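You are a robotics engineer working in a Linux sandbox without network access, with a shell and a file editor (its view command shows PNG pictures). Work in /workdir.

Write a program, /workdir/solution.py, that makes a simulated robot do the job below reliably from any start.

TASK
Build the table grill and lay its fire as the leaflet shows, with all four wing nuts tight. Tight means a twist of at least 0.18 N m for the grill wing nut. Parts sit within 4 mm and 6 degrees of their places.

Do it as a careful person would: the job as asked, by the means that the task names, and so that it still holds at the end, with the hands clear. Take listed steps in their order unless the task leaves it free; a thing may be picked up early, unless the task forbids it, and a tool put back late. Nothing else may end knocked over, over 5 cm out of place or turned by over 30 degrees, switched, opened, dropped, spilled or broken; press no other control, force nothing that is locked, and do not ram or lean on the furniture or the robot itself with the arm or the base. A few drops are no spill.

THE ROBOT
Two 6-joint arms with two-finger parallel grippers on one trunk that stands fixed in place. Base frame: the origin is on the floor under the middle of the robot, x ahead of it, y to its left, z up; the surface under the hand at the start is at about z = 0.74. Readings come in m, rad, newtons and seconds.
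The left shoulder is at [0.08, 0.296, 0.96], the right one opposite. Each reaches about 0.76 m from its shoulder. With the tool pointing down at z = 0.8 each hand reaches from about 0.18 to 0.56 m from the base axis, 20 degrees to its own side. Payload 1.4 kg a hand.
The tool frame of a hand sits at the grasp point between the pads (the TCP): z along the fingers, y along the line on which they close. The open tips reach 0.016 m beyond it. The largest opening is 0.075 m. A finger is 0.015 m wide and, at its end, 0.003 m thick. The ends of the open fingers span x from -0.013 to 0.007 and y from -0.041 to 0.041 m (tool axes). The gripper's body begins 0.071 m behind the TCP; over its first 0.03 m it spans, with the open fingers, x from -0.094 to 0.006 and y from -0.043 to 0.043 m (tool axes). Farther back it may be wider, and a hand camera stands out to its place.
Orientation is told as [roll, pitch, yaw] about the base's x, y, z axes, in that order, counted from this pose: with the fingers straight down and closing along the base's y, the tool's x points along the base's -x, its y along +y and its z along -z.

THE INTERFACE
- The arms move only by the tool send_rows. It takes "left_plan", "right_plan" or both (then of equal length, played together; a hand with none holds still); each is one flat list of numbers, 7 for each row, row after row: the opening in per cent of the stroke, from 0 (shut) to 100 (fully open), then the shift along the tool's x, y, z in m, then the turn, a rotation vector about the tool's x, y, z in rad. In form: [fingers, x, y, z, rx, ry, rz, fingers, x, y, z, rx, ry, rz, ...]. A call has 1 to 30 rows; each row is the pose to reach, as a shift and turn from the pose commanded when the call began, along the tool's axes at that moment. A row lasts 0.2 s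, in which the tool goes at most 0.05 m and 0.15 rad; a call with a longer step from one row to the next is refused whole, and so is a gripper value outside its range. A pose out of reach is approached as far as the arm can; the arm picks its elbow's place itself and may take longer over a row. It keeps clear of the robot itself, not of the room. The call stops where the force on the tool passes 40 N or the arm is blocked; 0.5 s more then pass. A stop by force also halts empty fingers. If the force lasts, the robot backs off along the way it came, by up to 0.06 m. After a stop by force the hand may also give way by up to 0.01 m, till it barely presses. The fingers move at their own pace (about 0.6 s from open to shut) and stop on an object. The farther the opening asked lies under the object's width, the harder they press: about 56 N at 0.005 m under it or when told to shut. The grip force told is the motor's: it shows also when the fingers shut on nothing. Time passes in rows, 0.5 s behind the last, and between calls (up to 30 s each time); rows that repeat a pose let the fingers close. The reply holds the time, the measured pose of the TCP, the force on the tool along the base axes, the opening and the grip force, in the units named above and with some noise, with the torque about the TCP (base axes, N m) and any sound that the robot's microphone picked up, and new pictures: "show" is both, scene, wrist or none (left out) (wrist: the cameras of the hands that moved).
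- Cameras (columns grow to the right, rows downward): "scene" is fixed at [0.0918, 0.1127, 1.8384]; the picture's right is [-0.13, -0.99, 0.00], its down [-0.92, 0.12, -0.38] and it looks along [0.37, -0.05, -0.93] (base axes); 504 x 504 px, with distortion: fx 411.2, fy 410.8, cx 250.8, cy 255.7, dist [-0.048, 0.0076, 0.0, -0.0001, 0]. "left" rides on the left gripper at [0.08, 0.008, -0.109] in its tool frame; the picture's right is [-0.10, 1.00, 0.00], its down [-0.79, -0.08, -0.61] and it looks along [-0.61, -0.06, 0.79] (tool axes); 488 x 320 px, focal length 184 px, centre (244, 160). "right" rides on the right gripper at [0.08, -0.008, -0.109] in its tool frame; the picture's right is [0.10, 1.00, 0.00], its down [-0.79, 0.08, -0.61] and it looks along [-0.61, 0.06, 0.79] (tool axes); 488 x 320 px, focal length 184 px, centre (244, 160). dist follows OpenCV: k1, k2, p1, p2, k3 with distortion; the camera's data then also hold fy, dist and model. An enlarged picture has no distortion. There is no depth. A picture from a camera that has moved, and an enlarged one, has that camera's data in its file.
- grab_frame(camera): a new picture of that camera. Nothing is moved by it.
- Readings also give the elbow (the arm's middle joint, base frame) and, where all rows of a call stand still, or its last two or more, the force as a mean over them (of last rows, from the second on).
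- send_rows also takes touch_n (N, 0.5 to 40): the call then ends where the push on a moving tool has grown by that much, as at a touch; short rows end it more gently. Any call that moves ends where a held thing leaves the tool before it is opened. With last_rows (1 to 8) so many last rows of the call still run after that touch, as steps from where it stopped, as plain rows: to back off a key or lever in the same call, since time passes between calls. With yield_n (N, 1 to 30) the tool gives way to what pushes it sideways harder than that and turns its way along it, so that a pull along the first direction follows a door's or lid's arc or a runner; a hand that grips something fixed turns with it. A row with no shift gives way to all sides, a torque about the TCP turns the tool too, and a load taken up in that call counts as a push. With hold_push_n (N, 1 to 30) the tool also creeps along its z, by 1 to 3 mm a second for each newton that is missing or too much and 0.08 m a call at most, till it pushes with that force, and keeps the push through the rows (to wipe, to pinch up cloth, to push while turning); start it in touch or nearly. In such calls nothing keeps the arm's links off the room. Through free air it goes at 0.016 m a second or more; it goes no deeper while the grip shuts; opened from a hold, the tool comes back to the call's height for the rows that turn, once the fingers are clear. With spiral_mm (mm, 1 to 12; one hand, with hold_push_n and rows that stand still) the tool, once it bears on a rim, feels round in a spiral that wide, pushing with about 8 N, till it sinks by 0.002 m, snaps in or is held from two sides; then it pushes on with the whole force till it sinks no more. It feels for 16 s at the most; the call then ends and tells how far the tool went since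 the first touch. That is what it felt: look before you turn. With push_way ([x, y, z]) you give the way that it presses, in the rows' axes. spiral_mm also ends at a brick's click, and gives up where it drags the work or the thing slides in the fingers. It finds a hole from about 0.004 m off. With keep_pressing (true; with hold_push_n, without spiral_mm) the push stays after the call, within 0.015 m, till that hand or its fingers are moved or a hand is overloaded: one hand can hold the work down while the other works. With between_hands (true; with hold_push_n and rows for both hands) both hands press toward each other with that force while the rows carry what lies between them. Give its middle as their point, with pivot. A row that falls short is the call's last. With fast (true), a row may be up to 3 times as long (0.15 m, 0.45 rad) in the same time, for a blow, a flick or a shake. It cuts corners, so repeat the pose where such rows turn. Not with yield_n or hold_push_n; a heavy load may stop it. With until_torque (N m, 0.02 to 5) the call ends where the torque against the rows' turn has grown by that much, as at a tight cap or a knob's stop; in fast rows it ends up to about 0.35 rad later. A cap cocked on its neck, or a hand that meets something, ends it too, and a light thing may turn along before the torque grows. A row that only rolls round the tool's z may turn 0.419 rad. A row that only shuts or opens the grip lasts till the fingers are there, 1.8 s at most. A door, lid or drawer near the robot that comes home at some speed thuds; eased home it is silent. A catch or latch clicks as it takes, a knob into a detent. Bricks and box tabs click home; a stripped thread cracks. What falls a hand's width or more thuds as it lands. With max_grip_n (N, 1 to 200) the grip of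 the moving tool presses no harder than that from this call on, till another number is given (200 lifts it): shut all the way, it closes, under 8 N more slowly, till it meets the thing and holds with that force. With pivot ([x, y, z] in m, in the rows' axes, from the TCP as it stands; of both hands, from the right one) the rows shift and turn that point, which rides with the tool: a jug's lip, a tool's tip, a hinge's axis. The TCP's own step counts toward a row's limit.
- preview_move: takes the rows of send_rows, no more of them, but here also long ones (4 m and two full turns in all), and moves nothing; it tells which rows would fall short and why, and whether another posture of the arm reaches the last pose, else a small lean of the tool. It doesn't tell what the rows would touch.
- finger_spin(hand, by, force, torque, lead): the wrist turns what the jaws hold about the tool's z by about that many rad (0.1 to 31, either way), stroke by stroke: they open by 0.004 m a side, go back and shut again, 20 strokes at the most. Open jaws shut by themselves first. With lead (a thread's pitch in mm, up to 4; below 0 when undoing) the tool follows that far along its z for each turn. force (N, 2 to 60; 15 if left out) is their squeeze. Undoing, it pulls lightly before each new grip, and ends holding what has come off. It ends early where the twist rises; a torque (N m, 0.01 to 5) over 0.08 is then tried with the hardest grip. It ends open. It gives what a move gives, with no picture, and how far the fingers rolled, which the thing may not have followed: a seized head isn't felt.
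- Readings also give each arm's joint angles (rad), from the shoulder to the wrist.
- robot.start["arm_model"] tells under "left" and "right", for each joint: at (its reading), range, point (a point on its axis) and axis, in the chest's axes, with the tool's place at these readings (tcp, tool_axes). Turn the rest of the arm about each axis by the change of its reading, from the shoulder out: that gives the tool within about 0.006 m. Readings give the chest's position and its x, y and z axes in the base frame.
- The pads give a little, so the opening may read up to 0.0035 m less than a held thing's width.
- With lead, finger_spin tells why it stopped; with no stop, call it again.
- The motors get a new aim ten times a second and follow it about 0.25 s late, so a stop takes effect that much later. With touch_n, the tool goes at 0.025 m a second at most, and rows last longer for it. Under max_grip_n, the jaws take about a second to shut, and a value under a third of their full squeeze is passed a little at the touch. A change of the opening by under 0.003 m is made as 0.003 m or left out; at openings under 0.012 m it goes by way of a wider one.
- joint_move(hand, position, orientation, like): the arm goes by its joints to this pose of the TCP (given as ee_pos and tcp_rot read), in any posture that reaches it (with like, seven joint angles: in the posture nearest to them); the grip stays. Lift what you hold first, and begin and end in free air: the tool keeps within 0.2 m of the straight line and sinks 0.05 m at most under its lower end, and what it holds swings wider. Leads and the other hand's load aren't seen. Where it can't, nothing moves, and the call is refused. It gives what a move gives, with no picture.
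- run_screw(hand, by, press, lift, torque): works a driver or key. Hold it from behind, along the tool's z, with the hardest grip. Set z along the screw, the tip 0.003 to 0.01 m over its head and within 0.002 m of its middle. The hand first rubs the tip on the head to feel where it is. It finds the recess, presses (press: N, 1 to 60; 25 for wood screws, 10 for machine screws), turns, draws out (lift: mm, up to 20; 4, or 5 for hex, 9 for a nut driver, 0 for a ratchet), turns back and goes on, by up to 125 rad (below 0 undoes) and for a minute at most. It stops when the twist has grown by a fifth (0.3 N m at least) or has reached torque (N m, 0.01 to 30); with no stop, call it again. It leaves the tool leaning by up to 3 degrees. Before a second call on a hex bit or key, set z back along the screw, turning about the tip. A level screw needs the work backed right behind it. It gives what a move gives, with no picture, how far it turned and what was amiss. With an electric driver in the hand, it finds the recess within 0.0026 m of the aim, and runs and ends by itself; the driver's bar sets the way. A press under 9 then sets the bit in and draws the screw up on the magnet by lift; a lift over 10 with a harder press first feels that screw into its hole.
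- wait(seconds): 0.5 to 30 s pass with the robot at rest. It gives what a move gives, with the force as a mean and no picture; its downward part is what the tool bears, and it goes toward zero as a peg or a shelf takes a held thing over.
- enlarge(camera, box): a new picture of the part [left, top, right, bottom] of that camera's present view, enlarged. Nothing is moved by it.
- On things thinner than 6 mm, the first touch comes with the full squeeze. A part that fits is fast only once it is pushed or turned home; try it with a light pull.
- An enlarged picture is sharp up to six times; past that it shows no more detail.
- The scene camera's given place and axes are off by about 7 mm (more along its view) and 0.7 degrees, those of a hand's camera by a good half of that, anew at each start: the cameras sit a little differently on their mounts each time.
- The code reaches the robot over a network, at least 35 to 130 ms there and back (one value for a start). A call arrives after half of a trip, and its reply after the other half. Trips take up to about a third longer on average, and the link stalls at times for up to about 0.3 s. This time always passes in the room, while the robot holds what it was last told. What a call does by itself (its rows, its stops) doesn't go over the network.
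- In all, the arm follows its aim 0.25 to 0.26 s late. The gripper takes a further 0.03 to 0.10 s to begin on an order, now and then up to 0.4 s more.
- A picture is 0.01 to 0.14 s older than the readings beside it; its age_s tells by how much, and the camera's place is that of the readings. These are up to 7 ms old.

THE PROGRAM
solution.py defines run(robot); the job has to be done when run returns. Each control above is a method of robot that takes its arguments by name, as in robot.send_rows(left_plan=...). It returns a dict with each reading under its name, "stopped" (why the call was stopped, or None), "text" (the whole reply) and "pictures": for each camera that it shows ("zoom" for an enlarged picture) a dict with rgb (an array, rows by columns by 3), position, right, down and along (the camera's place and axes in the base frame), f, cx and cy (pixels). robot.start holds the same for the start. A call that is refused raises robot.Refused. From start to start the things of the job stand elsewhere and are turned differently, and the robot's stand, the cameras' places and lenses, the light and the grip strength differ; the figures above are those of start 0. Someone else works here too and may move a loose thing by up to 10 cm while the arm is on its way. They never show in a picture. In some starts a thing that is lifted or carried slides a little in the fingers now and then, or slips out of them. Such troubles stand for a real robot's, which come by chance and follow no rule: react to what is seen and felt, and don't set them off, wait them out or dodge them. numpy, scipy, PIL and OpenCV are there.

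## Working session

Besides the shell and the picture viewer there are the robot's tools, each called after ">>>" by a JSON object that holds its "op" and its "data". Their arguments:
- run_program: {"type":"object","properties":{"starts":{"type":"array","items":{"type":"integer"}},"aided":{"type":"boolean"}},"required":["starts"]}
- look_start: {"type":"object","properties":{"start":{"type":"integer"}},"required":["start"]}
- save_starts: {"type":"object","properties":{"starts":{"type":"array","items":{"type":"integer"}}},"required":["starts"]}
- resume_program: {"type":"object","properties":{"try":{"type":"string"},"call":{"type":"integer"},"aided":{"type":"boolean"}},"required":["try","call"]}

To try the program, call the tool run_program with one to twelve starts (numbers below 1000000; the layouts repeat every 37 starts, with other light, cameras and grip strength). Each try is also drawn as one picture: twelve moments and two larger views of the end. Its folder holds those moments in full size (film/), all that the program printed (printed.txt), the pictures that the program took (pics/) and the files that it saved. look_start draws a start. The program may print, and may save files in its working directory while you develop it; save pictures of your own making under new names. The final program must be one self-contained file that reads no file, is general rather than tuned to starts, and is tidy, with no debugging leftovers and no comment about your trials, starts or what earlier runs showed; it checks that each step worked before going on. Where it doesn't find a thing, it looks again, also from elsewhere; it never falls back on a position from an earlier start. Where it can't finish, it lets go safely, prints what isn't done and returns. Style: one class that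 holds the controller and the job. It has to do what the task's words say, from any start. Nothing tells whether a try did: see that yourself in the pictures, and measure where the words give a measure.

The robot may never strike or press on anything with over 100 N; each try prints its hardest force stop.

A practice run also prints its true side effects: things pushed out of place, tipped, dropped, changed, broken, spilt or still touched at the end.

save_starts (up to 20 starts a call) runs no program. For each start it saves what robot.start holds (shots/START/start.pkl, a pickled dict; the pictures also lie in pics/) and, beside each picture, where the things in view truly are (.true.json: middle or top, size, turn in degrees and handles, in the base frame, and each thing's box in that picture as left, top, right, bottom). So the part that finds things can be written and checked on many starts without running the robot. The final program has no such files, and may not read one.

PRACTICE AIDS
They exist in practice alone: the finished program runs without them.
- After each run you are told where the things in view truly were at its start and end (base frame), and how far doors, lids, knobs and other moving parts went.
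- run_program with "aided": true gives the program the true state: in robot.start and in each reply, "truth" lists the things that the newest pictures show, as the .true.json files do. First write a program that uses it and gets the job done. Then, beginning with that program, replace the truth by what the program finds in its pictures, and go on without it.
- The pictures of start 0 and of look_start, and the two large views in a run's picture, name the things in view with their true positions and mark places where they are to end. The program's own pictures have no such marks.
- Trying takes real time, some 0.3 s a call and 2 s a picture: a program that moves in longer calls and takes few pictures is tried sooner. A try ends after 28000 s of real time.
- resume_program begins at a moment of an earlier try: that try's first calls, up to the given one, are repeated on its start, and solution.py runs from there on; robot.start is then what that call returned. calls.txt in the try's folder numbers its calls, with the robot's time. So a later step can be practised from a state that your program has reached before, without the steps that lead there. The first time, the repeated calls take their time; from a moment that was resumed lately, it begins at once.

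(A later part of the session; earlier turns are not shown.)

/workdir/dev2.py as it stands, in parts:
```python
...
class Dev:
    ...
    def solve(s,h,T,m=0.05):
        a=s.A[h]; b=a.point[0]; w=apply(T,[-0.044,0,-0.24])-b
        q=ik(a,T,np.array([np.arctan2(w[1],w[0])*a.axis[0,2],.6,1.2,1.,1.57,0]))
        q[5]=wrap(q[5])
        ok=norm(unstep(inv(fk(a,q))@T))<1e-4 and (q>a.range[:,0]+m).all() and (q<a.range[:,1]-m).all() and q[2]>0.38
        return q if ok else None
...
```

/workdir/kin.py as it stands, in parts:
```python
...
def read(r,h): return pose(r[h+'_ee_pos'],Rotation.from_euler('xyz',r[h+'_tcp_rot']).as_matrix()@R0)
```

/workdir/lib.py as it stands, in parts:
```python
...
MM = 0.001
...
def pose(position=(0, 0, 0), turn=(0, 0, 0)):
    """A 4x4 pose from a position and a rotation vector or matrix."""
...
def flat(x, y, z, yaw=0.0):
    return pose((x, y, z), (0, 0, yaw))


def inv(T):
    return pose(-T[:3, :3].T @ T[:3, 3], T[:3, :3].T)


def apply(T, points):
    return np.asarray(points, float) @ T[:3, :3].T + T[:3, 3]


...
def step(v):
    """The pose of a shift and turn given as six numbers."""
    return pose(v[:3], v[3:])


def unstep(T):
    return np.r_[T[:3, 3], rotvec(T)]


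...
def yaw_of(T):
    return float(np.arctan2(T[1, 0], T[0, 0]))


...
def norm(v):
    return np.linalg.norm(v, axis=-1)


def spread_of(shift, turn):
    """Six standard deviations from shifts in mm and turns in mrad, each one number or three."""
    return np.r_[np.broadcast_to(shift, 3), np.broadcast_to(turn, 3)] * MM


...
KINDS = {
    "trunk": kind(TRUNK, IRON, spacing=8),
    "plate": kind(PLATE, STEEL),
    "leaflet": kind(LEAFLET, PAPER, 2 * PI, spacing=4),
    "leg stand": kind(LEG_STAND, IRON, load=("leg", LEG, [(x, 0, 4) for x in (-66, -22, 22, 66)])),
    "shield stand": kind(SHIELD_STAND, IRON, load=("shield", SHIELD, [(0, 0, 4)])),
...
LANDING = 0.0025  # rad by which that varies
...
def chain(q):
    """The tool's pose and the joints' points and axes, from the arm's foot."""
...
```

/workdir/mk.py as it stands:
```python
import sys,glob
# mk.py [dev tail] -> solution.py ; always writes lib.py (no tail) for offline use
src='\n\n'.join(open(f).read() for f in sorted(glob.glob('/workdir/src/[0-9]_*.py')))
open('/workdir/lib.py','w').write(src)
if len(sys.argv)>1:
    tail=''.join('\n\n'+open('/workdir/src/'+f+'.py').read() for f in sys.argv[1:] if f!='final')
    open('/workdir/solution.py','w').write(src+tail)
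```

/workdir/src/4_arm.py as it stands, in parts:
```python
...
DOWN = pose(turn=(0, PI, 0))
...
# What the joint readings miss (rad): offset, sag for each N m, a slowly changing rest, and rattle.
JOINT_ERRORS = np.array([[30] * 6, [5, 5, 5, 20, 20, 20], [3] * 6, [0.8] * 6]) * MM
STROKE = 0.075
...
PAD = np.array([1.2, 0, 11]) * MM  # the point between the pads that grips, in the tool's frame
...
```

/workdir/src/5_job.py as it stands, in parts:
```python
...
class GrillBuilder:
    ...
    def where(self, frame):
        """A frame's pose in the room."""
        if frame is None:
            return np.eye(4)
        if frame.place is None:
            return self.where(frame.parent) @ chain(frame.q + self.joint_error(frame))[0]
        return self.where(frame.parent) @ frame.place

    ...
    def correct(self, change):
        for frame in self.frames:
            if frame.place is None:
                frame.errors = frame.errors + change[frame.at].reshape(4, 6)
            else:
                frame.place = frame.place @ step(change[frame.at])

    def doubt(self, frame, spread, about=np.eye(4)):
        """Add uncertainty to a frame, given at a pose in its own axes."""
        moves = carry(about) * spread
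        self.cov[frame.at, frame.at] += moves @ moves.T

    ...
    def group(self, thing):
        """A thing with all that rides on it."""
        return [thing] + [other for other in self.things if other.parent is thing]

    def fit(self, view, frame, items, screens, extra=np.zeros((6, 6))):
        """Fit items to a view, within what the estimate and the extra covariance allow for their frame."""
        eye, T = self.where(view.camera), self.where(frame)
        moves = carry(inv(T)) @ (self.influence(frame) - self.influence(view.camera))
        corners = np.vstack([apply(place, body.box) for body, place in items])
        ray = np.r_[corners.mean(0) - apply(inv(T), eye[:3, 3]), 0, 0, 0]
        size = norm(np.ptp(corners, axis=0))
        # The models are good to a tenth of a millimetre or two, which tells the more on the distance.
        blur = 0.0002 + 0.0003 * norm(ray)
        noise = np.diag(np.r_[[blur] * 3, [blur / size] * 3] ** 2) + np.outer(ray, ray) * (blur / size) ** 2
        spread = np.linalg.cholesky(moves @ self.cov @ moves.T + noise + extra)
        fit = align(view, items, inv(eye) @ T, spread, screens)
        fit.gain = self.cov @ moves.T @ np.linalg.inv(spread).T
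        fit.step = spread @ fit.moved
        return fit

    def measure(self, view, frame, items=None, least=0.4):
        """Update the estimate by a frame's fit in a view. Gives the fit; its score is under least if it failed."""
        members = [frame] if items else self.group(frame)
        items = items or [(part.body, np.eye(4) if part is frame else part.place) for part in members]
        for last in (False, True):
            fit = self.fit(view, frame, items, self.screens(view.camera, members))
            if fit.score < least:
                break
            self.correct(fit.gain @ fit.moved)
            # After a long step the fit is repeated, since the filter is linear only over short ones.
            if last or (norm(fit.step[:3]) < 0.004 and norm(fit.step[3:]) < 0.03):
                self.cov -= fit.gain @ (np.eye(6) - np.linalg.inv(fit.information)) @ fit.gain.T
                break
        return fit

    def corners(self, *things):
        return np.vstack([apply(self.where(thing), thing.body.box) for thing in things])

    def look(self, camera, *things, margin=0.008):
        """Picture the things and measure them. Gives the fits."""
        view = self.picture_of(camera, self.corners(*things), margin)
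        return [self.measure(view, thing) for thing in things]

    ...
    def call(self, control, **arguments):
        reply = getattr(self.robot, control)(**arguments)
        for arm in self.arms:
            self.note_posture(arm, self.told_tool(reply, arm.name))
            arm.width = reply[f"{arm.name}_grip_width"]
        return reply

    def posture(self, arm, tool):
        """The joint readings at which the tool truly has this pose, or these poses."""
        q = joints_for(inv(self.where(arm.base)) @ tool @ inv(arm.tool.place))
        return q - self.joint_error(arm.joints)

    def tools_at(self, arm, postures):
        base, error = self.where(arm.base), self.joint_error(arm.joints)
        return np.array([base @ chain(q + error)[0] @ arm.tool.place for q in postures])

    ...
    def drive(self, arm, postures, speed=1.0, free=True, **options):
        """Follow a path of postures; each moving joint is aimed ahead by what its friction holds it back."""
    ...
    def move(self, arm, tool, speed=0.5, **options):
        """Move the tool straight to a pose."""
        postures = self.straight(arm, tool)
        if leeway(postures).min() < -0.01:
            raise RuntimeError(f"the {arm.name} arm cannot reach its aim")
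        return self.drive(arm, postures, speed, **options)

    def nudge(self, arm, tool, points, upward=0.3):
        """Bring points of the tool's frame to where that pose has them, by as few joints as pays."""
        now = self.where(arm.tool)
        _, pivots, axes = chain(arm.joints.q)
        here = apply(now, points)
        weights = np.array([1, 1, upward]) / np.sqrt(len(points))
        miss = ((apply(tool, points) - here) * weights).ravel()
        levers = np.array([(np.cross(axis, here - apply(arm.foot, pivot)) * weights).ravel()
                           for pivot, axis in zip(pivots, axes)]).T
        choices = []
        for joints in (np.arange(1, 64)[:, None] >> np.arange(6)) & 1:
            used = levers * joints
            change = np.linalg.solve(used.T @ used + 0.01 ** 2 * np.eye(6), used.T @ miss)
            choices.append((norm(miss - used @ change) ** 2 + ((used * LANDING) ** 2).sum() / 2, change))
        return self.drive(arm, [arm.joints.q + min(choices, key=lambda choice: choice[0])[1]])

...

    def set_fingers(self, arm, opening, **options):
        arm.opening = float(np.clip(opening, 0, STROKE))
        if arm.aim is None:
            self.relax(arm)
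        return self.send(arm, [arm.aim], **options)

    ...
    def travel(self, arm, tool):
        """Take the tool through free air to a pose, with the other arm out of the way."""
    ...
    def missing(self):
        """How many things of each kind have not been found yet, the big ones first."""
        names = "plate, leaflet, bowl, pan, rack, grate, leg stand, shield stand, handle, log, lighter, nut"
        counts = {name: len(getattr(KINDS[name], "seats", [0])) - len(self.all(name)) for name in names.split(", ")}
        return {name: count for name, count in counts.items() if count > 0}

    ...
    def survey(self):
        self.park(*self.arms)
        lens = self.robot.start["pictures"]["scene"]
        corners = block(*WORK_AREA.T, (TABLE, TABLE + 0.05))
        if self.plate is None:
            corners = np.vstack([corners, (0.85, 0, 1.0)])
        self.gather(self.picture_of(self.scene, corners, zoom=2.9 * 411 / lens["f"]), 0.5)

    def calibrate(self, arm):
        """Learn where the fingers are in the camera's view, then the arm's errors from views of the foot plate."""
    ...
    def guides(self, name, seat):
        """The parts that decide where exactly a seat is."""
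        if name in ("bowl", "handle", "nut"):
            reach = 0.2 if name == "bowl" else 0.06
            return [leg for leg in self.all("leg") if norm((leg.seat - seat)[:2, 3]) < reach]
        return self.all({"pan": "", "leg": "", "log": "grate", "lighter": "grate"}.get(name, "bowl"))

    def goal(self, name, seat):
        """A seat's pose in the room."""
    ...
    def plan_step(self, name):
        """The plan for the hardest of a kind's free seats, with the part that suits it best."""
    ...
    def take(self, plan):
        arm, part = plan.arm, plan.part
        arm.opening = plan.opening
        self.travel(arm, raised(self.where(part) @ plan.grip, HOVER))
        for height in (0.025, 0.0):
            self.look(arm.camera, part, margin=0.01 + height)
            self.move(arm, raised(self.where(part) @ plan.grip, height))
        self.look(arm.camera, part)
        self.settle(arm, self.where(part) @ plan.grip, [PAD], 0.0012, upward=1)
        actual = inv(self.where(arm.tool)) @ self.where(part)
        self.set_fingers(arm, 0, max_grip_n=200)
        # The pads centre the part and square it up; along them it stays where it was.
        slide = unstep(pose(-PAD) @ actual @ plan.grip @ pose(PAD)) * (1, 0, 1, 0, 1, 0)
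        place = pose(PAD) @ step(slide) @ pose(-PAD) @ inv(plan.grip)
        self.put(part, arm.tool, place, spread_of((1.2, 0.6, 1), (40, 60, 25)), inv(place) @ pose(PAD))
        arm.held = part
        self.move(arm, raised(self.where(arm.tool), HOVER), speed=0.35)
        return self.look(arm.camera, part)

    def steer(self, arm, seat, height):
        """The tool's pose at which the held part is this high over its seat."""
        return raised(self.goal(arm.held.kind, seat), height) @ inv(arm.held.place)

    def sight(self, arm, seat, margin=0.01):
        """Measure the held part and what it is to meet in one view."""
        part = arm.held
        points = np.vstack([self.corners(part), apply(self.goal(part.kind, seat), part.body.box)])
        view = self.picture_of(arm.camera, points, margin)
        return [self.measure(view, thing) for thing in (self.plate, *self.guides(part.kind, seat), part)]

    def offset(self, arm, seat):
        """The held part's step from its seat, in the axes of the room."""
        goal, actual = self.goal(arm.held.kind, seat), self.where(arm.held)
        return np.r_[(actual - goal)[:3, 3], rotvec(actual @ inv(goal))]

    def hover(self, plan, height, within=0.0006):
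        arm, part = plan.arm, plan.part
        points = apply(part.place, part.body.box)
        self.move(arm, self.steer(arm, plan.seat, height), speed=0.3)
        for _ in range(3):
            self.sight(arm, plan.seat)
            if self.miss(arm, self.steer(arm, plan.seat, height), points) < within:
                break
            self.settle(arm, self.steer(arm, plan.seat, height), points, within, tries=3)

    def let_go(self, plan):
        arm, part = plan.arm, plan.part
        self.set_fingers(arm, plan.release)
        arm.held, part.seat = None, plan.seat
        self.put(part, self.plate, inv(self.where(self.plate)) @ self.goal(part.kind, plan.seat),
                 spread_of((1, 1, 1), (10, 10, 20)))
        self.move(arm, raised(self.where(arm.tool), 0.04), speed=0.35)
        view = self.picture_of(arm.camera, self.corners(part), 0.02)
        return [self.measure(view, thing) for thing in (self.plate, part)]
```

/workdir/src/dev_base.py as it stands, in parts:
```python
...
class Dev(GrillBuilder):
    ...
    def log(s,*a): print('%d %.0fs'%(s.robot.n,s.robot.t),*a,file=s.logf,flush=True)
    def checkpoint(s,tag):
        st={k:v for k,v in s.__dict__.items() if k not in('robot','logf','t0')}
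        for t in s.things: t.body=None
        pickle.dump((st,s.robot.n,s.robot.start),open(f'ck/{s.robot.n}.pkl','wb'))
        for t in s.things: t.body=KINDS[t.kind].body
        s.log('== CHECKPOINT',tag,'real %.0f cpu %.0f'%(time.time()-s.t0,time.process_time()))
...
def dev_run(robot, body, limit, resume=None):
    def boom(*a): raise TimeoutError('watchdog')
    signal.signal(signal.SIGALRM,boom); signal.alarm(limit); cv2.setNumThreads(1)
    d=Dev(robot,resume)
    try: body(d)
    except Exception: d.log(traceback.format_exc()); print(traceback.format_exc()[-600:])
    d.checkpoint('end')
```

View /workdir/v/m.png

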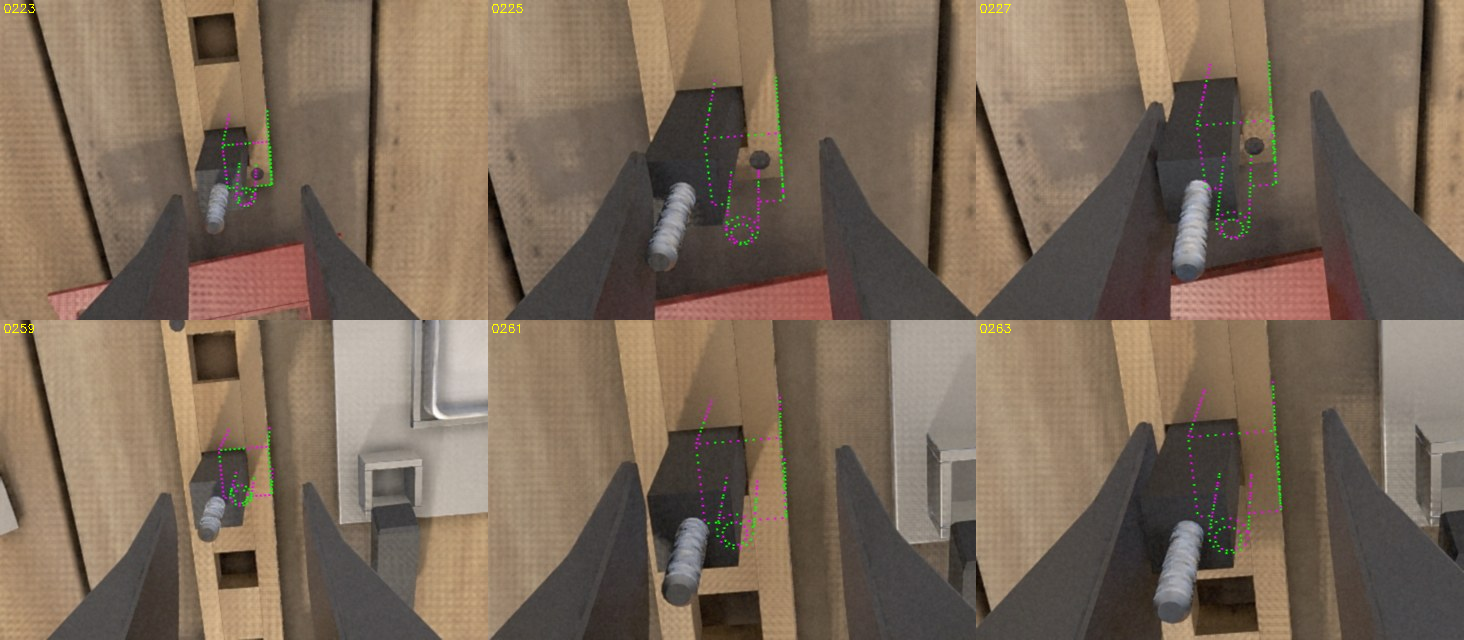

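```bash
cd /workdir; python3 - <<'E'
p='src/5_job.py'; s=open(p).read()
a=s.index("    def measure(self"); b=s.index("    def corners(self")
s=s[:a]+'''    def measure(self, view, frame, items=None, least=0.5, wide=False):
        """Update the estimate by a frame's fit in a view. Gives the fit; its score is under least if it failed.

        With wide, a doubtful fit is tried again as if the thing had shifted and the arm erred more than is usual.
        """
        members = [frame] if items else self.group(frame)
        items = items or [(part.body, np.eye(4) if part is frame else part.place) for part in members]
        screens = self.screens(view.camera, members)
        fit = self.fit(view, frame, items, screens)
        if wide and fit.score < 0.7:
            before = self.cov.copy()
            self.unsettle(frame, view.camera)
            second = self.fit(view, frame, items, screens)
            if second.score > max(fit.score + 0.07, least) and len(second.points) > 0.6 * len(fit.points):
                fit = second
            else:
                self.cov = before
        # After a long step the fit is repeated, since the filter is linear only over short ones.
        if fit.score >= least and (norm(fit.step[:3]) > 0.004 or norm(fit.step[3:]) > 0.03):
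            self.correct(fit.gain @ fit.moved)
            fit = self.fit(view, frame, items, self.screens(view.camera, members))
        if fit.score >= least:
            self.correct(fit.gain @ fit.moved)
            self.cov -= fit.gain @ (np.eye(6) - np.linalg.inv(fit.information)) @ fit.gain.T
        return fit

    def unsettle(self, thing, camera):
        """Allow for a thing's having slid in the fingers or on its support, and for an unusual error of the arm."""
        for arm in self.arms:
            if thing is arm.held:
                return self.doubt(thing, spread_of((3, 1, 3), (50, 100, 50)), inv(thing.place) @ pose(PAD))
        self.doubt(thing, spread_of((3, 3, 0.2), (2, 2, 40)), pose(turn=self.where(thing)[:3, :3].T))
        for arm in self.arms:
            if camera is arm.camera:
                slow = arm.joints.at.start + np.arange(12, 18)
                self.cov[slow, slow] += 0.008 ** 2

'''+s[b:]
s=s.replace("return [self.measure(view, thing) for thing in things]","return [self.measure(view, thing, wide=True) for thing in things]")
s=s.replace("return [self.measure(view, thing) for thing in (self.plate, *self.guides(part.kind, seat), part)]",
"""return [self.measure(view, thing, wide=thing.seat is None)
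                for thing in (part, self.plate, *self.guides(part.kind, seat))]""")
s=s.replace("""        return [self.measure(view, thing) for thing in (self.plate, part)]""","""        return [self.measure(view, thing) for thing in (self.plate, part)]

    def feel_in(self, arm, width, push=10):
        \"\"\"Press the held part down and feel round for its seat.\"\"\"
        down = -self.where(arm.tool)[2, :3]
        reply = self.call("send_rows", **{f"{arm.name}_plan": [0] * 14}, hold_push_n=push, spiral_mm=width,
                          push_way=down.tolist())
        arm.aim = None
        return reply""")
s=s.replace("""    def fit(self, view, frame, items, screens, extra=np.zeros((6, 6))):
        \"\"\"Fit items to a view, within what the estimate and the extra covariance allow for their frame.\"\"\"""","""    def fit(self, view, frame, items, screens):
        \"\"\"Fit items to a view, within what the estimate allows for their frame.\"\"\"""").replace(" + noise + extra)"," + noise)")
open(p,'w').write(s)
p='src/4_arm.py'; s=open(p).read(); s=s.replace("[3] * 6, [0.8] * 6","[4.5] * 6, [0.8] * 6"); open(p,'w').write(s)
E
cat > src/dev_show.py <<'E'
def show(d,plan):
    T=d.where(plan.part)@plan.grip; U=d.goal(plan.part.kind,plan.seat)@plan.grip
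    d.log('PLAN',plan.part.name,plan.arm.name,'cost %.1f'%plan.cost,'seat',plan.seat[:3,3]*1000,'pad',apply(plan.grip,PAD)*1000,'tilt %.0f'%np.degrees(np.arcsin(-T[2,0])),'yaws %.0f %.0f'%(np.degrees(yaw_of(T@DOWN)),np.degrees(yaw_of(U@DOWN))),'%.0f %.0f'%(plan.opening*1000,plan.release*1000))
def off(d,plan,tag): d.log('  ',tag,d.offset(plan.arm,plan.seat)*1000,'F',d.robot.last[plan.arm.name+'_contact_force'])
E
cat > src/dev_x2.py <<'E'
def body(d):
    d.survey(); d.log('missing',d.missing())
    for arm in d.arms: d.calibrate(arm); d.log(arm.name,'bias',arm.bias*1000,'lens',unstep(inv(arm.mount)@arm.camera.place)*1000)
    d.checkpoint('cal')
    rng=np.random.default_rng(1)
    for name in ['pan']+['leg']*4:
        plan=d.plan_step(name); show(d,plan); arm=plan.arm; lead=KINDS[name].lead*MM
        d.take(plan)
        d.travel(arm,d.steer(arm,plan.seat,lead+.02)); d.sight(arm,plan.seat,.03); off(d,plan,'high')
        d.hover(plan,lead+.003,.0012); off(d,plan,'low')
        for k in range(2 if name=='leg' else 0):
            a=rng.uniform(0,6.3); sh=flat(.0018*np.cos(a),.0018*np.sin(a),0)
            d.move(arm,sh@d.steer(arm,plan.seat,lead+.004),speed=.2)
            d.move(arm,sh@d.steer(arm,plan.seat,lead-.003),speed=.08,free=False); d.sight(arm,plan.seat); off(d,plan,'rim')
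            r=d.feel_in(arm,4); d.log(r['stopped'],r['text'].split('\n')[0][:300]); d.sight(arm,plan.seat); off(d,plan,'felt')
        if d.offset(arm,plan.seat)[2]>.002:
            d.move(arm,d.steer(arm,plan.seat,-.003),speed=.08,free=False); d.sight(arm,plan.seat); off(d,plan,'bottom')
        d.let_go(plan); d.log('RESULT',unstep(inv(plan.seat)@plan.part.place)*1000); d.checkpoint('done '+name)
def run(robot): dev_run(robot,body,1200)
E
python3 mk.py dev_base dev_show dev_x2
```

```text
(no output)
```

>>> {"op": "run_program", "data": {"starts": [0,1]}}

```text
start 0: the program ran to its end; ended at 352 s after 227 calls; force stops 0; side effects: none; picture: runs/014_start0/film.png
truly, at the start (base frame, m): grill foot plate middle [0.464, 0.054, 0.752], turned 90.0 degrees; ash pan middle [0.373, 0.306, 0.748], turned -151.0 degrees; grill leg middle [0.585, 0.231, 0.789], turned -90.0 degrees; grill leg middle [0.585, 0.187, 0.789], turned -90.0 degrees; grill leg middle [0.585, 0.143, 0.789], turned -90.0 degrees; grill leg middle [0.585, 0.099, 0.789], turned -90.0 degrees; fire bowl middle [0.59, 0.388, 0.762], turned 98.0 degrees; grill handle middle [0.304, -0.079, 0.747], turned 16.0 degrees; grill handle middle [0.262, 0.161, 0.747], turned 0.0 degrees; charcoal grate middle [0.587, -0.216, 0.747], turned -79.0 degrees; charcoal log middle [0.278, -0.306, 0.754], turned -96.0 degrees; charcoal log middle [0.357, -0.362, 0.754], turned 96.0 degrees; charcoal log middle [0.436, -0.35, 0.754], turned 157.0 degrees; wood-wool firelighter middle [0.292, -0.183, 0.755], turned 140.0 degrees; wood-wool firelighter middle [0.3, -0.243, 0.755], turned -170.0 degrees; cooking rack middle [0.423, -0.176, 0.759], turned -103.0 degrees
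truly, at the end (base frame, m): grill foot plate middle [0.464, 0.054, 0.752], turned 90.0 degrees; ash pan middle [0.464, 0.054, 0.754], turned 90.0 degrees; grill leg middle [0.581, -0.115, 0.748], turned 136.0 degrees; grill leg middle [0.409, -0.046, 0.791], turned -90.0 degrees; grill leg middle [0.519, 0.154, 0.791], turned -90.0 degrees; grill leg middle [0.409, 0.154, 0.791], turned 90.0 degrees; fire bowl middle [0.59, 0.388, 0.762], turned 98.0 degrees; grill handle middle [0.304, -0.079, 0.747], turned 16.0 degrees; grill handle middle [0.262, 0.161, 0.747], turned 0.0 degrees; charcoal grate middle [0.587, -0.216, 0.747], turned -79.0 degrees; charcoal log middle [0.278, -0.306, 0.754], turned -96.0 degrees; charcoal log middle [0.357, -0.362, 0.754], turned 96.0 degrees; charcoal log middle [0.436, -0.35, 0.754], turned 157.0 degrees; wood-wool firelighter middle [0.292, -0.183, 0.755], turned 140.0 degrees; wood-wool firelighter middle [0.3, -0.243, 0.755], turned -170.0 degrees; cooking rack middle [0.423, -0.176, 0.759], turned -103.0 degrees

start 1: the program ran to its end; ended at 367 s after 231 calls; force stops 0; side effects: none; picture: runs/014_start1/film.png
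truly, at the start (base frame, m): grill foot plate middle [0.4, 0.121, 0.752], turned -93.0 degrees; ash pan middle [0.297, 0.546, 0.748], turned -108.0 degrees; grill leg middle [0.535, 0.281, 0.789], turned -90.0 degrees; grill leg middle [0.535, 0.237, 0.789], turned -90.0 degrees; grill leg middle [0.535, 0.193, 0.789], turned -90.0 degrees; grill leg middle [0.535, 0.149, 0.789], turned -90.0 degrees; fire bowl middle [0.529, 0.493, 0.762], turned 64.0 degrees; grill handle middle [0.273, 0.197, 0.747], turned -15.0 degrees; grill handle middle [0.237, 0.009, 0.747], turned -13.0 degrees; charcoal grate middle [0.524, -0.173, 0.747], turned 168.0 degrees; charcoal log middle [0.21, -0.299, 0.754], turned 27.0 degrees; charcoal log middle [0.293, -0.278, 0.754], turned 97.0 degrees; charcoal log middle [0.61, -0.303, 0.754], turned -61.0 degrees; wood-wool firelighter middle [0.267, -0.126, 0.755], turned -56.0 degrees; wood-wool firelighter middle [0.291, -0.003, 0.755], turned -77.0 degrees; cooking rack middle [0.356, -0.12, 0.759], turned -98.0 degrees
truly, at the end (base frame, m): grill foot plate middle [0.4, 0.121, 0.752], turned -93.0 degrees; ash pan middle [0.4, 0.122, 0.754], turned 87.0 degrees; grill leg middle [0.304, 0.235, 0.765], turned 177.0 degrees; grill leg middle [0.415, 0.221, 0.762], turned 177.0 degrees; grill leg middle [0.339, 0.024, 0.791], turned 177.0 degrees; fire bowl middle [0.529, 0.493, 0.762], turned 64.0 degrees; grill handle middle [0.273, 0.197, 0.747], turned -15.0 degrees; grill handle middle [0.237, 0.009, 0.747], turned -13.0 degrees; charcoal grate middle [0.524, -0.173, 0.747], turned 168.0 degrees; charcoal log middle [0.21, -0.299, 0.754], turned 27.0 degrees; charcoal log middle [0.293, -0.278, 0.754], turned 97.0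 degrees; charcoal log middle [0.61, -0.303, 0.754], turned -61.0 degrees; wood-wool firelighter middle [0.267, -0.126, 0.755], turned -56.0 degrees; wood-wool firelighter middle [0.291, -0.003, 0.755], turned -77.0 degrees; cooking rack middle [0.356, -0.12, 0.759], turned -98.0 degrees; wind shield middle [0.534, 0.045, 0.783], turned -90.0 degrees
```

```bash
cd /workdir; for s in 0 1; do grep -v "   see " runs/014_start$s/log.txt | grep -v CHECK | cut -c1-190 | sed -n 4,45p; done; grep spiral runs/014_start0/calls.log | cut -c1-600 | head -4
```

```text
53 70s PLAN pan 4 left cost 0.0 seat [0. 0. 6.] pad [  0.  -39.2  12. ] tilt -0 yaws 29 -90 22 22
71 92s    high [-3.3 -1.1 22.  -4.4 13.7 -2.9] F [-1.1, 0.4, 1.4]
77 94s    low [-0.4 -0.1  7.   4.   3.1 -1.4] F [-2.4, 2.2, -1.4]
80 96s    bottom [-0.  -0.4 -0.2  0.1  6.1 -1.1] F [0.5, -1.7, 1.7]
84 99s RESULT [ 0.5  0.  -0.1 -0.3  4.2 -0.1]
84 99s PLAN leg 8 left cost 3.6 seat [100.  55.   6.] pad [ 0.  0. 44.] tilt 30 yaws 1 1 36 36
98 113s    high [ -4.6   1.6  29.3  18.2   8.6 -10.9] F [-4.0, 3.0, 0.1]
100 114s    low [ 0.3  0.6 23.3 -0.7  2.3 -5.5] F [-5.5, 4.5, -0.4]
103 117s    rim [-1.1  1.8 19.  -0.   1.2 -2.1] F [7.7, -9.6, 4.3]
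104 134s None time: 133.9
105 134s    felt [   9.    -3.    19.6 -112.6 -167.4   43.9] F [-2.6, 4.2, 8.8]
109 139s    rim [-0.4 -3.6 18.6 -3.1  2.3 -7.5] F [-0.2, -0.4, 3.6]
110 156s None time: 156.5
111 156s    felt [   9.5   -8.    19.4  -72.9 -141.7   -5.4] F [1.3, -2.1, 11.8]
114 162s    bottom [  9.9 -10.2  18.7 -34.2 -42.1  -7.3] F [-6.4, 5.2, 5.2]
115 164s    STOP out of reach
118 166s RESULT [-0. -0.  0.  0.  0.  0.]
118 166s PLAN leg 9 left cost 0.7 seat [100. -55.   6.] pad [ 0.  0. 44.] tilt 15 yaws 0 1 36 36
135 181s    high [-2.8  3.7 32.4  6.5  2.6  1.6] F [2.2, -2.0, 2.2]
139 183s    low [-0.5  0.3 19.2 -1.6  0.3 -8.1] F [-0.5, 0.6, -1.2]
142 186s    rim [-0.  -0.  16.7 -5.9 -1.4 -6.2] F [1.4, 0.3, 0.9]
143 205s None time: 204.8
144 205s    felt [  0.6  -0.6   0.  -13.2   0.5 -30.7] F [1.4, -3.4, 13.5]
148 208s    rim [ 0.1 -0.1 13.4 -1.3  6.7 -1.7] F [-0.1, -0.5, 2.1]
149 227s None time: 227.1
150 227s    felt [  0.6  -0.6  -0.1  -8.8  12.9 -11.2] F [-2.3, 0.6, 10.9]
154 231s RESULT [ 0.4 -0.1  0.2  0.4 -3.9 -6.2]
154 231s PLAN leg 10 left cost 1.1 seat [-100.   55.    6.] pad [ 0.  0. 44.] tilt -15 yaws 90 91 36 36
170 246s    high [-3.1 -3.4 33.7  1.4 11.1 -6.7] F [7.6, -1.4, -1.2]
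176 250s    low [ 0.1  0.7 21.9  5.1 -1.5 -1.2] F [-3.8, 1.0, -0.9]
179 252s    rim [-1.3  1.  19.5 -1.4  1.8  1.1] F [1.6, 0.4, 5.7]
180 257s stopped in row 2 (left hand): it sank and bears again, or is held from two sides; the commanded pose is now the measured one time: 257.0
181 257s    felt [ -0.2  -0.7   2.8 -24.5   6.3   3.4] F [0.8, 0.0, 1.2]
185 261s    rim [ -0.3  -0.1  16.1  -2.6 -10.8  -0.6] F [1.4, 0.1, 0.9]
186 279s None time: 279.4
187 279s    felt [  0.5  -0.8   2.  -28.5 -17.5   1.2] F [-1.8, 4.2, 11.1]
190 282s    bottom [ 0.2 -0.8  2.6 -0.4  0.7 -4.1] F [-6.0, 1.3, 2.1]
193 285s RESULT [ 0.1  0.2  0.4  3.7 -0.4 -0.4]
193 285s PLAN leg 11 left cost 1.5 seat [-100.  -55.    6.] pad [ 0.  0. 44.] tilt -22 yaws 91 -89 36 36
210 304s    high [  2.9  -1.5  39.1 -17.  -11.3   8.8] F [0.2, -0.5, 2.2]
212 306s    low [ 0.5  0.2 22.4 -6.6 -6.  -0.1] F [0.2, -0.1, 0.2]
215 308s    rim [ 2.1 -2.1 20.  -4.5 -2.8  0.9] F [1.3, -1.8, 3.7]
56 70s PLAN pan 4 left cost 0.0 seat [0. 0. 6.] pad [  0.  -39.2  12. ] tilt -0 yaws 71 -94 22 22
75 94s    high [ -2.9  -2.   25.5 -10.6   9.5   4.2] F [0.7, 0.2, 3.7]
83 98s    low [-0.2 -0.3  7.9  1.2  9.9 -0.8] F [1.2, -2.4, -1.9]
86 100s    bottom [ 0.4  0.6 -0.2  3.6  2.3  1.5] F [-0.3, 1.1, 3.6]
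90 103s RESULT [-0.7  0.2 -0.1 -3.1 -0.1  0.8]
90 103s PLAN leg 8 left cost 0.1 seat [-100.  -55.    6.] pad [ 0.  0. 44.] tilt 7 yaws -0 -93 36 36
103 118s    high [-1.2 -3.1 40.4 -7.9  0.9 -8.8] F [0.6, -0.9, 1.6]
105 120s    low [-0.1 -0.7 19.4  1.  -4.2  0.7] F [-8.5, 6.5, 1.0]
108 123s    rim [ 0.2 -1.  16.8 -0.8 -9.3 -2.7] F [0.8, 0.6, 1.1]
109 142s None time: 141.8
110 142s    felt [ 0.5 -1.3  0.2 -8.1 -8.5  2.1] F [5.5, -4.5, 10.7]
114 146s    rim [ 0.1 -0.8 15.9  1.9  3.5 -0.1] F [1.7, -1.6, 0.7]
115 165s None time: 164.6
116 165s    felt [ 0.2 -0.9  0.3  2.3 10.7  5. ] F [-2.1, 1.7, 9.4]
120 168s RESULT [-0.1 -0.1  0.2 -0.3  0.2  0.7]
120 168s PLAN leg 9 left cost 0.0 seat [100.  55.   6.] pad [ 0.  0. 44.] tilt -0 yaws -90 -3 36 36
134 182s    high [ 2.1  1.7 39.6  7.3 -9.5 -2.8] F [6.6, -1.9, -0.9]
144 188s    low [ -0.1  -0.8  20.9  -8.9  -0.  -11.6] F [-2.0, 0.9, 1.0]
147 191s    rim [ 1.3  1.2 18.6 -1.  -2.5 -1.8] F [-0.6, -0.2, 2.8]
148 208s None time: 208.4
149 208s    felt [  1.3   1.3  18.3   1.8  -3.5 -13.7] F [2.4, -1.2, 11.2]
153 212s    rim [ 3.6 -1.2 18.7 -1.9 -6.2 -2. ] F [-0.1, -0.5, 4.2]
154 229s None time: 229.3
155 229s    felt [ 3.7 -1.6 18.6  4.  -7.  -5.1] F [2.3, 0.0, 10.9]
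158 233s    bottom [ 3.8 -1.5 18.3 -3.8 -5.8 -4.1] F [3.3, -1.1, 17.1]
161 235s RESULT [ 0. -0.  0. -0.  0.  0.]
161 235s PLAN leg 10 left cost 0.0 seat [100. -55.   6.] pad [ 0.  0. 44.] tilt -0 yaws -90 -3 36 36
173 248s    high [ 1.1  0.6 36.4  3.  -1.1 -0.9] F [7.2, -2.8, -1.2]
177 251s    low [ 0.9  0.1 23.   4.7 -1.6  6.3] F [-0.8, 0.8, 0.1]
180 253s    rim [-2.6  1.2 17.7  3.2  5.2 -2.2] F [2.5, -0.9, 3.2]
181 270s None time: 270.0
182 270s    felt [ -1.7   0.6  17.2   2.6  -2.8 -10.7] F [3.7, 0.5, 11.6]
186 273s    rim [  2.7   0.7  18.3   3.  -14.8  -2.5] F [-4.5, 0.0, 0.4]
187 291s None time: 291.3
188 291s    felt [  3.7   0.4  17.5   1.  -22.4 -10.2] F [-1.1, 0.1, 12.2]
191 295s    bottom [  3.9   0.1  17.8   0.1 -21.6  -3.3] F [-2.3, 2.0, 9.3]
194 298s RESULT [-0. -0.  0. -0. -0.  0.]
194 298s PLAN leg 11 left cost 0.1 seat [-100.   55.    6.] pad [ 0.  0. 44.] tilt -7 yaws 90 -3 36 36
210 316s    high [  2.   -0.7  39.   -0.7 -12.7   2.2] F [-0.3, -0.8, 1.6]
216 320s    low [-0.   0.6 19.2  7.5 -2.2  4.1] F [-0.3, -0.2, -3.0]
219 323s    rim [ 2.4 -2.4 18.2  1.6 -5.3 -3.2] F [-1.8, 1.1, 1.9]
220 340s None time: 340.3
104 133.9 send_rows {'left_plan': 2, 'hold_push_n': 10, 'spiral_mm': 4, 'push_way': [0.516557481208695, -0.0002785533826113082, 0.856252469202479]} None [-2.6, 4.2, 8.8] [-0.02, -0.09, -0.07] 0.0151 55.7 ["left joints allow a turn about the tool's z of: [2.793, -1.396]", 'the left tool went since the first touch: [0.0011, 0.0005, -0.0011]']
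110 156.5 send_rows {'left_plan': 2, 'hold_push_n': 10, 'spiral_mm': 4, 'push_way': [0.5175130968476978, 0.003137330240995721, 0.8556695341953368]} None [1.3, -2.1, 11.8] [0.12, 0.16, 0.06] 0.0151 56.4 ["left joints allow a turn about the tool's z of: [2.793, -1.396]", 'the left tool went since the first touch: [0.0008, 0.0002, -0.0006]']
143 204.8 send_rows {'left_plan': 2, 'hold_push_n': 10, 'spiral_mm': 4, 'push_way': [0.22991047421371752, 0.0028156333867684863, 0.9732077096157095]} None [1.4, -3.4, 13.5] [0.3, 0.11, 0.06] 0.0151 56.4 ["left joints allow a turn about the tool's z of: [2.967, -1.222]", 'the left tool went since the first touch: [0.0002, 0.0002, 0.0]']
149 227.1 send_rows {'left_plan': 2, 'hold_push_n': 10, 'spiral_mm': 4, 'push_way': [0.22228770147493088, -0.0011702147004312331, 0.9749804143522818]} None [-2.3, 0.6, 10.9] [0.15, 0.2, -0.06] 0.0151 55.8 ["left joints allow a turn about the tool's z of: [2.967, -1.222]", 'the left tool went since the first touch: [0.0003, 0.0, 0.0]']
```

```bash
cd /workdir
python3 - <<'E'
p='src/5_job.py'; s=open(p).read()
a=s.index("    def nudge(self"); b=s.index("    def set_fingers(self")
s=s[:a]+'''    def nudge(self, arm, tool, points, weights):
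        """Bring points of the tool's frame to where that pose has them, by as few joints as pays."""
        _, pivots, axes = chain(arm.joints.q)
        here = apply(self.where(arm.tool), points)
        weights = weights / np.sqrt(len(points))
        miss = ((apply(tool, points) - here) @ weights).ravel()
        levers = np.array([(np.cross(axis, here - apply(arm.foot, pivot)) @ weights).ravel()
                           for pivot, axis in zip(pivots, axes)]).T
        choices = []
        for joints in (np.arange(1, 64)[:, None] >> np.arange(6)) & 1:
            used = levers * joints
            change = np.linalg.solve(used.T @ used + 0.01 ** 2 * np.eye(6), used.T @ miss)
            choices.append((norm(miss - used @ change) ** 2 + ((used * LANDING) ** 2).sum() / 2, change))
        return self.drive(arm, [arm.joints.q + min(choices, key=lambda choice: choice[0])[1]])

    def miss(self, arm, tool, points, weights):
        """How far the worst of these points of the tool's frame is from where that pose has it."""
        return norm((apply(tool, points) - apply(self.where(arm.tool), points)) @ weights).max()

    def settle(self, arm, tool, points, within, weights=np.eye(3), tries=5):
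        for _ in range(tries):
            if self.miss(arm, tool, points, weights) < within:
                return
            self.nudge(arm, tool, points, weights)

    def swoop(self, arm, point):
        """How a point of the tool's frame moves for each rad of the shoulder alone."""
        _, pivots, axes = chain(arm.joints.q)
        return np.cross(axes[1], apply(self.where(arm.tool), point) - apply(arm.foot, pivots[1]))

'''+s[b:]
s=s.replace("[PAD], 0.0012, upward=1)","[PAD], 0.0012)")
a=s.index("    def hover(self"); b=s.index("    def let_go(self")
s=s[:a]+'''    def hover(self, plan, height, within):
        """Line the held part up so that the shoulder alone lowers it onto the point this high over its seat."""
        arm, part = plan.arm, plan.part
        points = apply(part.place, part.body.box[part.body.box[:, 2] < 0.001])
        way = self.swoop(arm, points.mean(0))
        weights = np.eye(3) - 0.8 * np.outer(way, way) / (way @ way)
        for attempt in range(4):
            ready = self.posture(arm, self.steer(arm, plan.seat, height)) + np.eye(6)[1] * 0.004 / way[2]
            ready = self.tools_at(arm, [ready])[0]
            if attempt == 0:
                self.move(arm, ready, speed=0.3)
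            elif self.miss(arm, ready, points, weights) < within:
                break
            else:
                self.settle(arm, ready, points, within, weights, tries=3)
            self.sight(arm, plan.seat)

    def dip(self, plan, height):
        """Lower the held part to a height over its seat by the shoulder alone."""
        arm = plan.arm
        turn = (height - self.offset(arm, plan.seat)[2]) / self.swoop(arm, plan.part.place[:3, 3])[2]
        self.drive(arm, [arm.joints.q + np.eye(6)[1] * turn], speed=0.08, free=False)

'''+s[b:]
a=s.index("    def feel_in(self")
s=s[:a].rstrip()+"\n"
open(p,'w').write(s)
E
cat > src/dev_x2.py <<'E'
def body(d):
    d.survey(); d.log('missing',d.missing())
    for arm in d.arms: d.calibrate(arm); d.log(arm.name,'bias',arm.bias*1000,'lens',unstep(inv(arm.mount)@arm.camera.place)*1000)
    d.checkpoint('cal')
    for name in ['pan']+['leg']*4+['bowl','handle','handle']:
        plan=d.plan_step(name); show(d,plan); arm=plan.arm; lead=KINDS[name].lead*MM
        d.take(plan)
        d.travel(arm,d.steer(arm,plan.seat,lead+.02)); d.sight(arm,plan.seat,.03); off(d,plan,'high')
        for k in range(7):
            d.hover(plan,lead,{'leg':.0005,'pan':.0012}.get(name,.0009)); off(d,plan,'low')
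            if k==0: d.checkpoint('hover '+name)
            d.dip(plan,lead-.003); d.sight(arm,plan.seat); off(d,plan,'dip')
            if d.offset(arm,plan.seat)[2]>lead-.003:
                d.move(arm,d.steer(arm,plan.seat,lead-(.02 if name=='bowl' else .008)),speed=.1,free=False); d.sight(arm,plan.seat); off(d,plan,'push')
            if d.offset(arm,plan.seat)[2]<lead-.003 and (name!='leg' or k>=1): break
        if d.offset(arm,plan.seat)[2]>.001:
            d.move(arm,d.steer(arm,plan.seat,-.003),speed=.12,free=False); d.sight(arm,plan.seat); off(d,plan,'bottom')
        d.let_go(plan); d.log('RESULT',unstep(inv(plan.seat)@plan.part.place)*1000); d.checkpoint('done '+name)
def run(robot): dev_run(robot,body,1500)
E
python3 mk.py dev_base dev_show dev_x2
```

```text
(no output)
```

>>> {"op": "run_program", "data": {"starts": [0,1]}}

```text
start 0: the program ran to its end; ended at 404 s after 514 calls; force stops 0; side effects: none; picture: runs/015_start0/film.png
truly, at the start (base frame, m): grill foot plate middle [0.464, 0.054, 0.752], turned 90.0 degrees; ash pan middle [0.373, 0.306, 0.748], turned -151.0 degrees; grill leg middle [0.585, 0.231, 0.789], turned -90.0 degrees; grill leg middle [0.585, 0.187, 0.789], turned -90.0 degrees; grill leg middle [0.585, 0.143, 0.789], turned -90.0 degrees; grill leg middle [0.585, 0.099, 0.789], turned -90.0 degrees; fire bowl middle [0.59, 0.388, 0.762], turned 98.0 degrees; grill handle middle [0.304, -0.079, 0.747], turned 16.0 degrees; grill handle middle [0.262, 0.161, 0.747], turned 0.0 degrees; charcoal grate middle [0.587, -0.216, 0.747], turned -79.0 degrees; charcoal log middle [0.278, -0.306, 0.754], turned -96.0 degrees; charcoal log middle [0.357, -0.362, 0.754], turned 96.0 degrees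; charcoal log middle [0.436, -0.35, 0.754], turned 157.0 degrees; wood-wool firelighter middle [0.292, -0.183, 0.755], turned 140.0 degrees; wood-wool firelighter middle [0.3, -0.243, 0.755], turned -170.0 degrees; cooking rack middle [0.423, -0.176, 0.759], turned -103.0 degrees
truly, at the end (base frame, m): grill foot plate middle [0.464, 0.054, 0.752], turned 90.0 degrees; ash pan middle [0.462, 0.054, 0.754], turned 90.0 degrees; grill leg middle [0.519, -0.046, 0.791], turned -90.0 degrees; grill leg middle [0.409, -0.046, 0.791], turned -90.0 degrees; grill leg middle [0.519, 0.154, 0.791], turned -90.0 degrees; grill leg middle [0.409, 0.154, 0.791], turned 90.0 degrees; fire bowl middle [0.465, 0.055, 0.788], turned 90.0 degrees; grill handle middle [0.465, -0.045, 0.818], turned -90.0 degrees; grill handle middle [0.463, 0.154, 0.818], turned 90.0 degrees; charcoal grate middle [0.587, -0.216, 0.747], turned -79.0 degrees; charcoal log middle [0.278, -0.306, 0.754], turned -96.0 degrees; charcoal log middle [0.357, -0.362, 0.754], turned 96.0 degrees; charcoal log middle [0.436, -0.35, 0.754], turned 157.0 degrees; wood-wool firelighter middle [0.292, -0.183, 0.755], turned 140.0 degrees; wood-wool firelighter middle [0.3, -0.243, 0.755], turned -170.0 degrees; cooking rack middle [0.423, -0.176, 0.759], turned -103.0 degrees

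start 1: the program ran to its end; ended at 374 s after 486 calls; force stops 0; side effects: none; picture: runs/015_start1/film.png
truly, at the start (base frame, m): grill foot plate middle [0.4, 0.121, 0.752], turned -93.0 degrees; ash pan middle [0.297, 0.546, 0.748], turned -108.0 degrees; grill leg middle [0.535, 0.281, 0.789], turned -90.0 degrees; grill leg middle [0.535, 0.237, 0.789], turned -90.0 degrees; grill leg middle [0.535, 0.193, 0.789], turned -90.0 degrees; grill leg middle [0.535, 0.149, 0.789], turned -90.0 degrees; fire bowl middle [0.529, 0.493, 0.762], turned 64.0 degrees; grill handle middle [0.273, 0.197, 0.747], turned -15.0 degrees; grill handle middle [0.237, 0.009, 0.747], turned -13.0 degrees; charcoal grate middle [0.524, -0.173, 0.747], turned 168.0 degrees; charcoal log middle [0.21, -0.299, 0.754], turned 27.0 degrees; charcoal log middle [0.293, -0.278, 0.754], turned 97.0 degrees; charcoal log middle [0.61, -0.303, 0.754], turned -61.0 degrees; wood-wool firelighter middle [0.267, -0.126, 0.755], turned -56.0 degrees; wood-wool firelighter middle [0.291, -0.003, 0.755], turned -77.0 degrees; cooking rack middle [0.356, -0.12, 0.759], turned -98.0 degrees
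truly, at the end (base frame, m): grill foot plate middle [0.4, 0.121, 0.752], turned -93.0 degrees; ash pan middle [0.4, 0.121, 0.754], turned 87.0 degrees; grill leg middle [0.351, 0.224, 0.791], turned -3.0 degrees; grill leg middle [0.46, 0.218, 0.791], turned -3.0 degrees; grill leg middle [0.34, 0.024, 0.791], turned 177.0 degrees; fire bowl middle [0.4, 0.12, 0.788], turned -93.0 degrees; grill handle middle [0.406, 0.22, 0.818], turned -93.0 degrees; grill handle middle [0.394, 0.02, 0.818], turned 87.0 degrees; charcoal grate middle [0.524, -0.173, 0.747], turned 168.0 degrees; charcoal log middle [0.21, -0.299, 0.754], turned 27.0 degrees; charcoal log middle [0.293, -0.278, 0.754], turned 97.0 degrees; charcoal log middle [0.61, -0.303, 0.754], turned -61.0 degrees; wood-wool firelighter middle [0.267, -0.126, 0.755], turned -56.0 degrees; wood-wool firelighter middle [0.291, -0.003, 0.755], turned -77.0 degrees; cooking rack middle [0.356, -0.12, 0.759], turned -98.0 degrees; wind shield middle [0.534, 0.045, 0.783], turned -90.0 degrees
```

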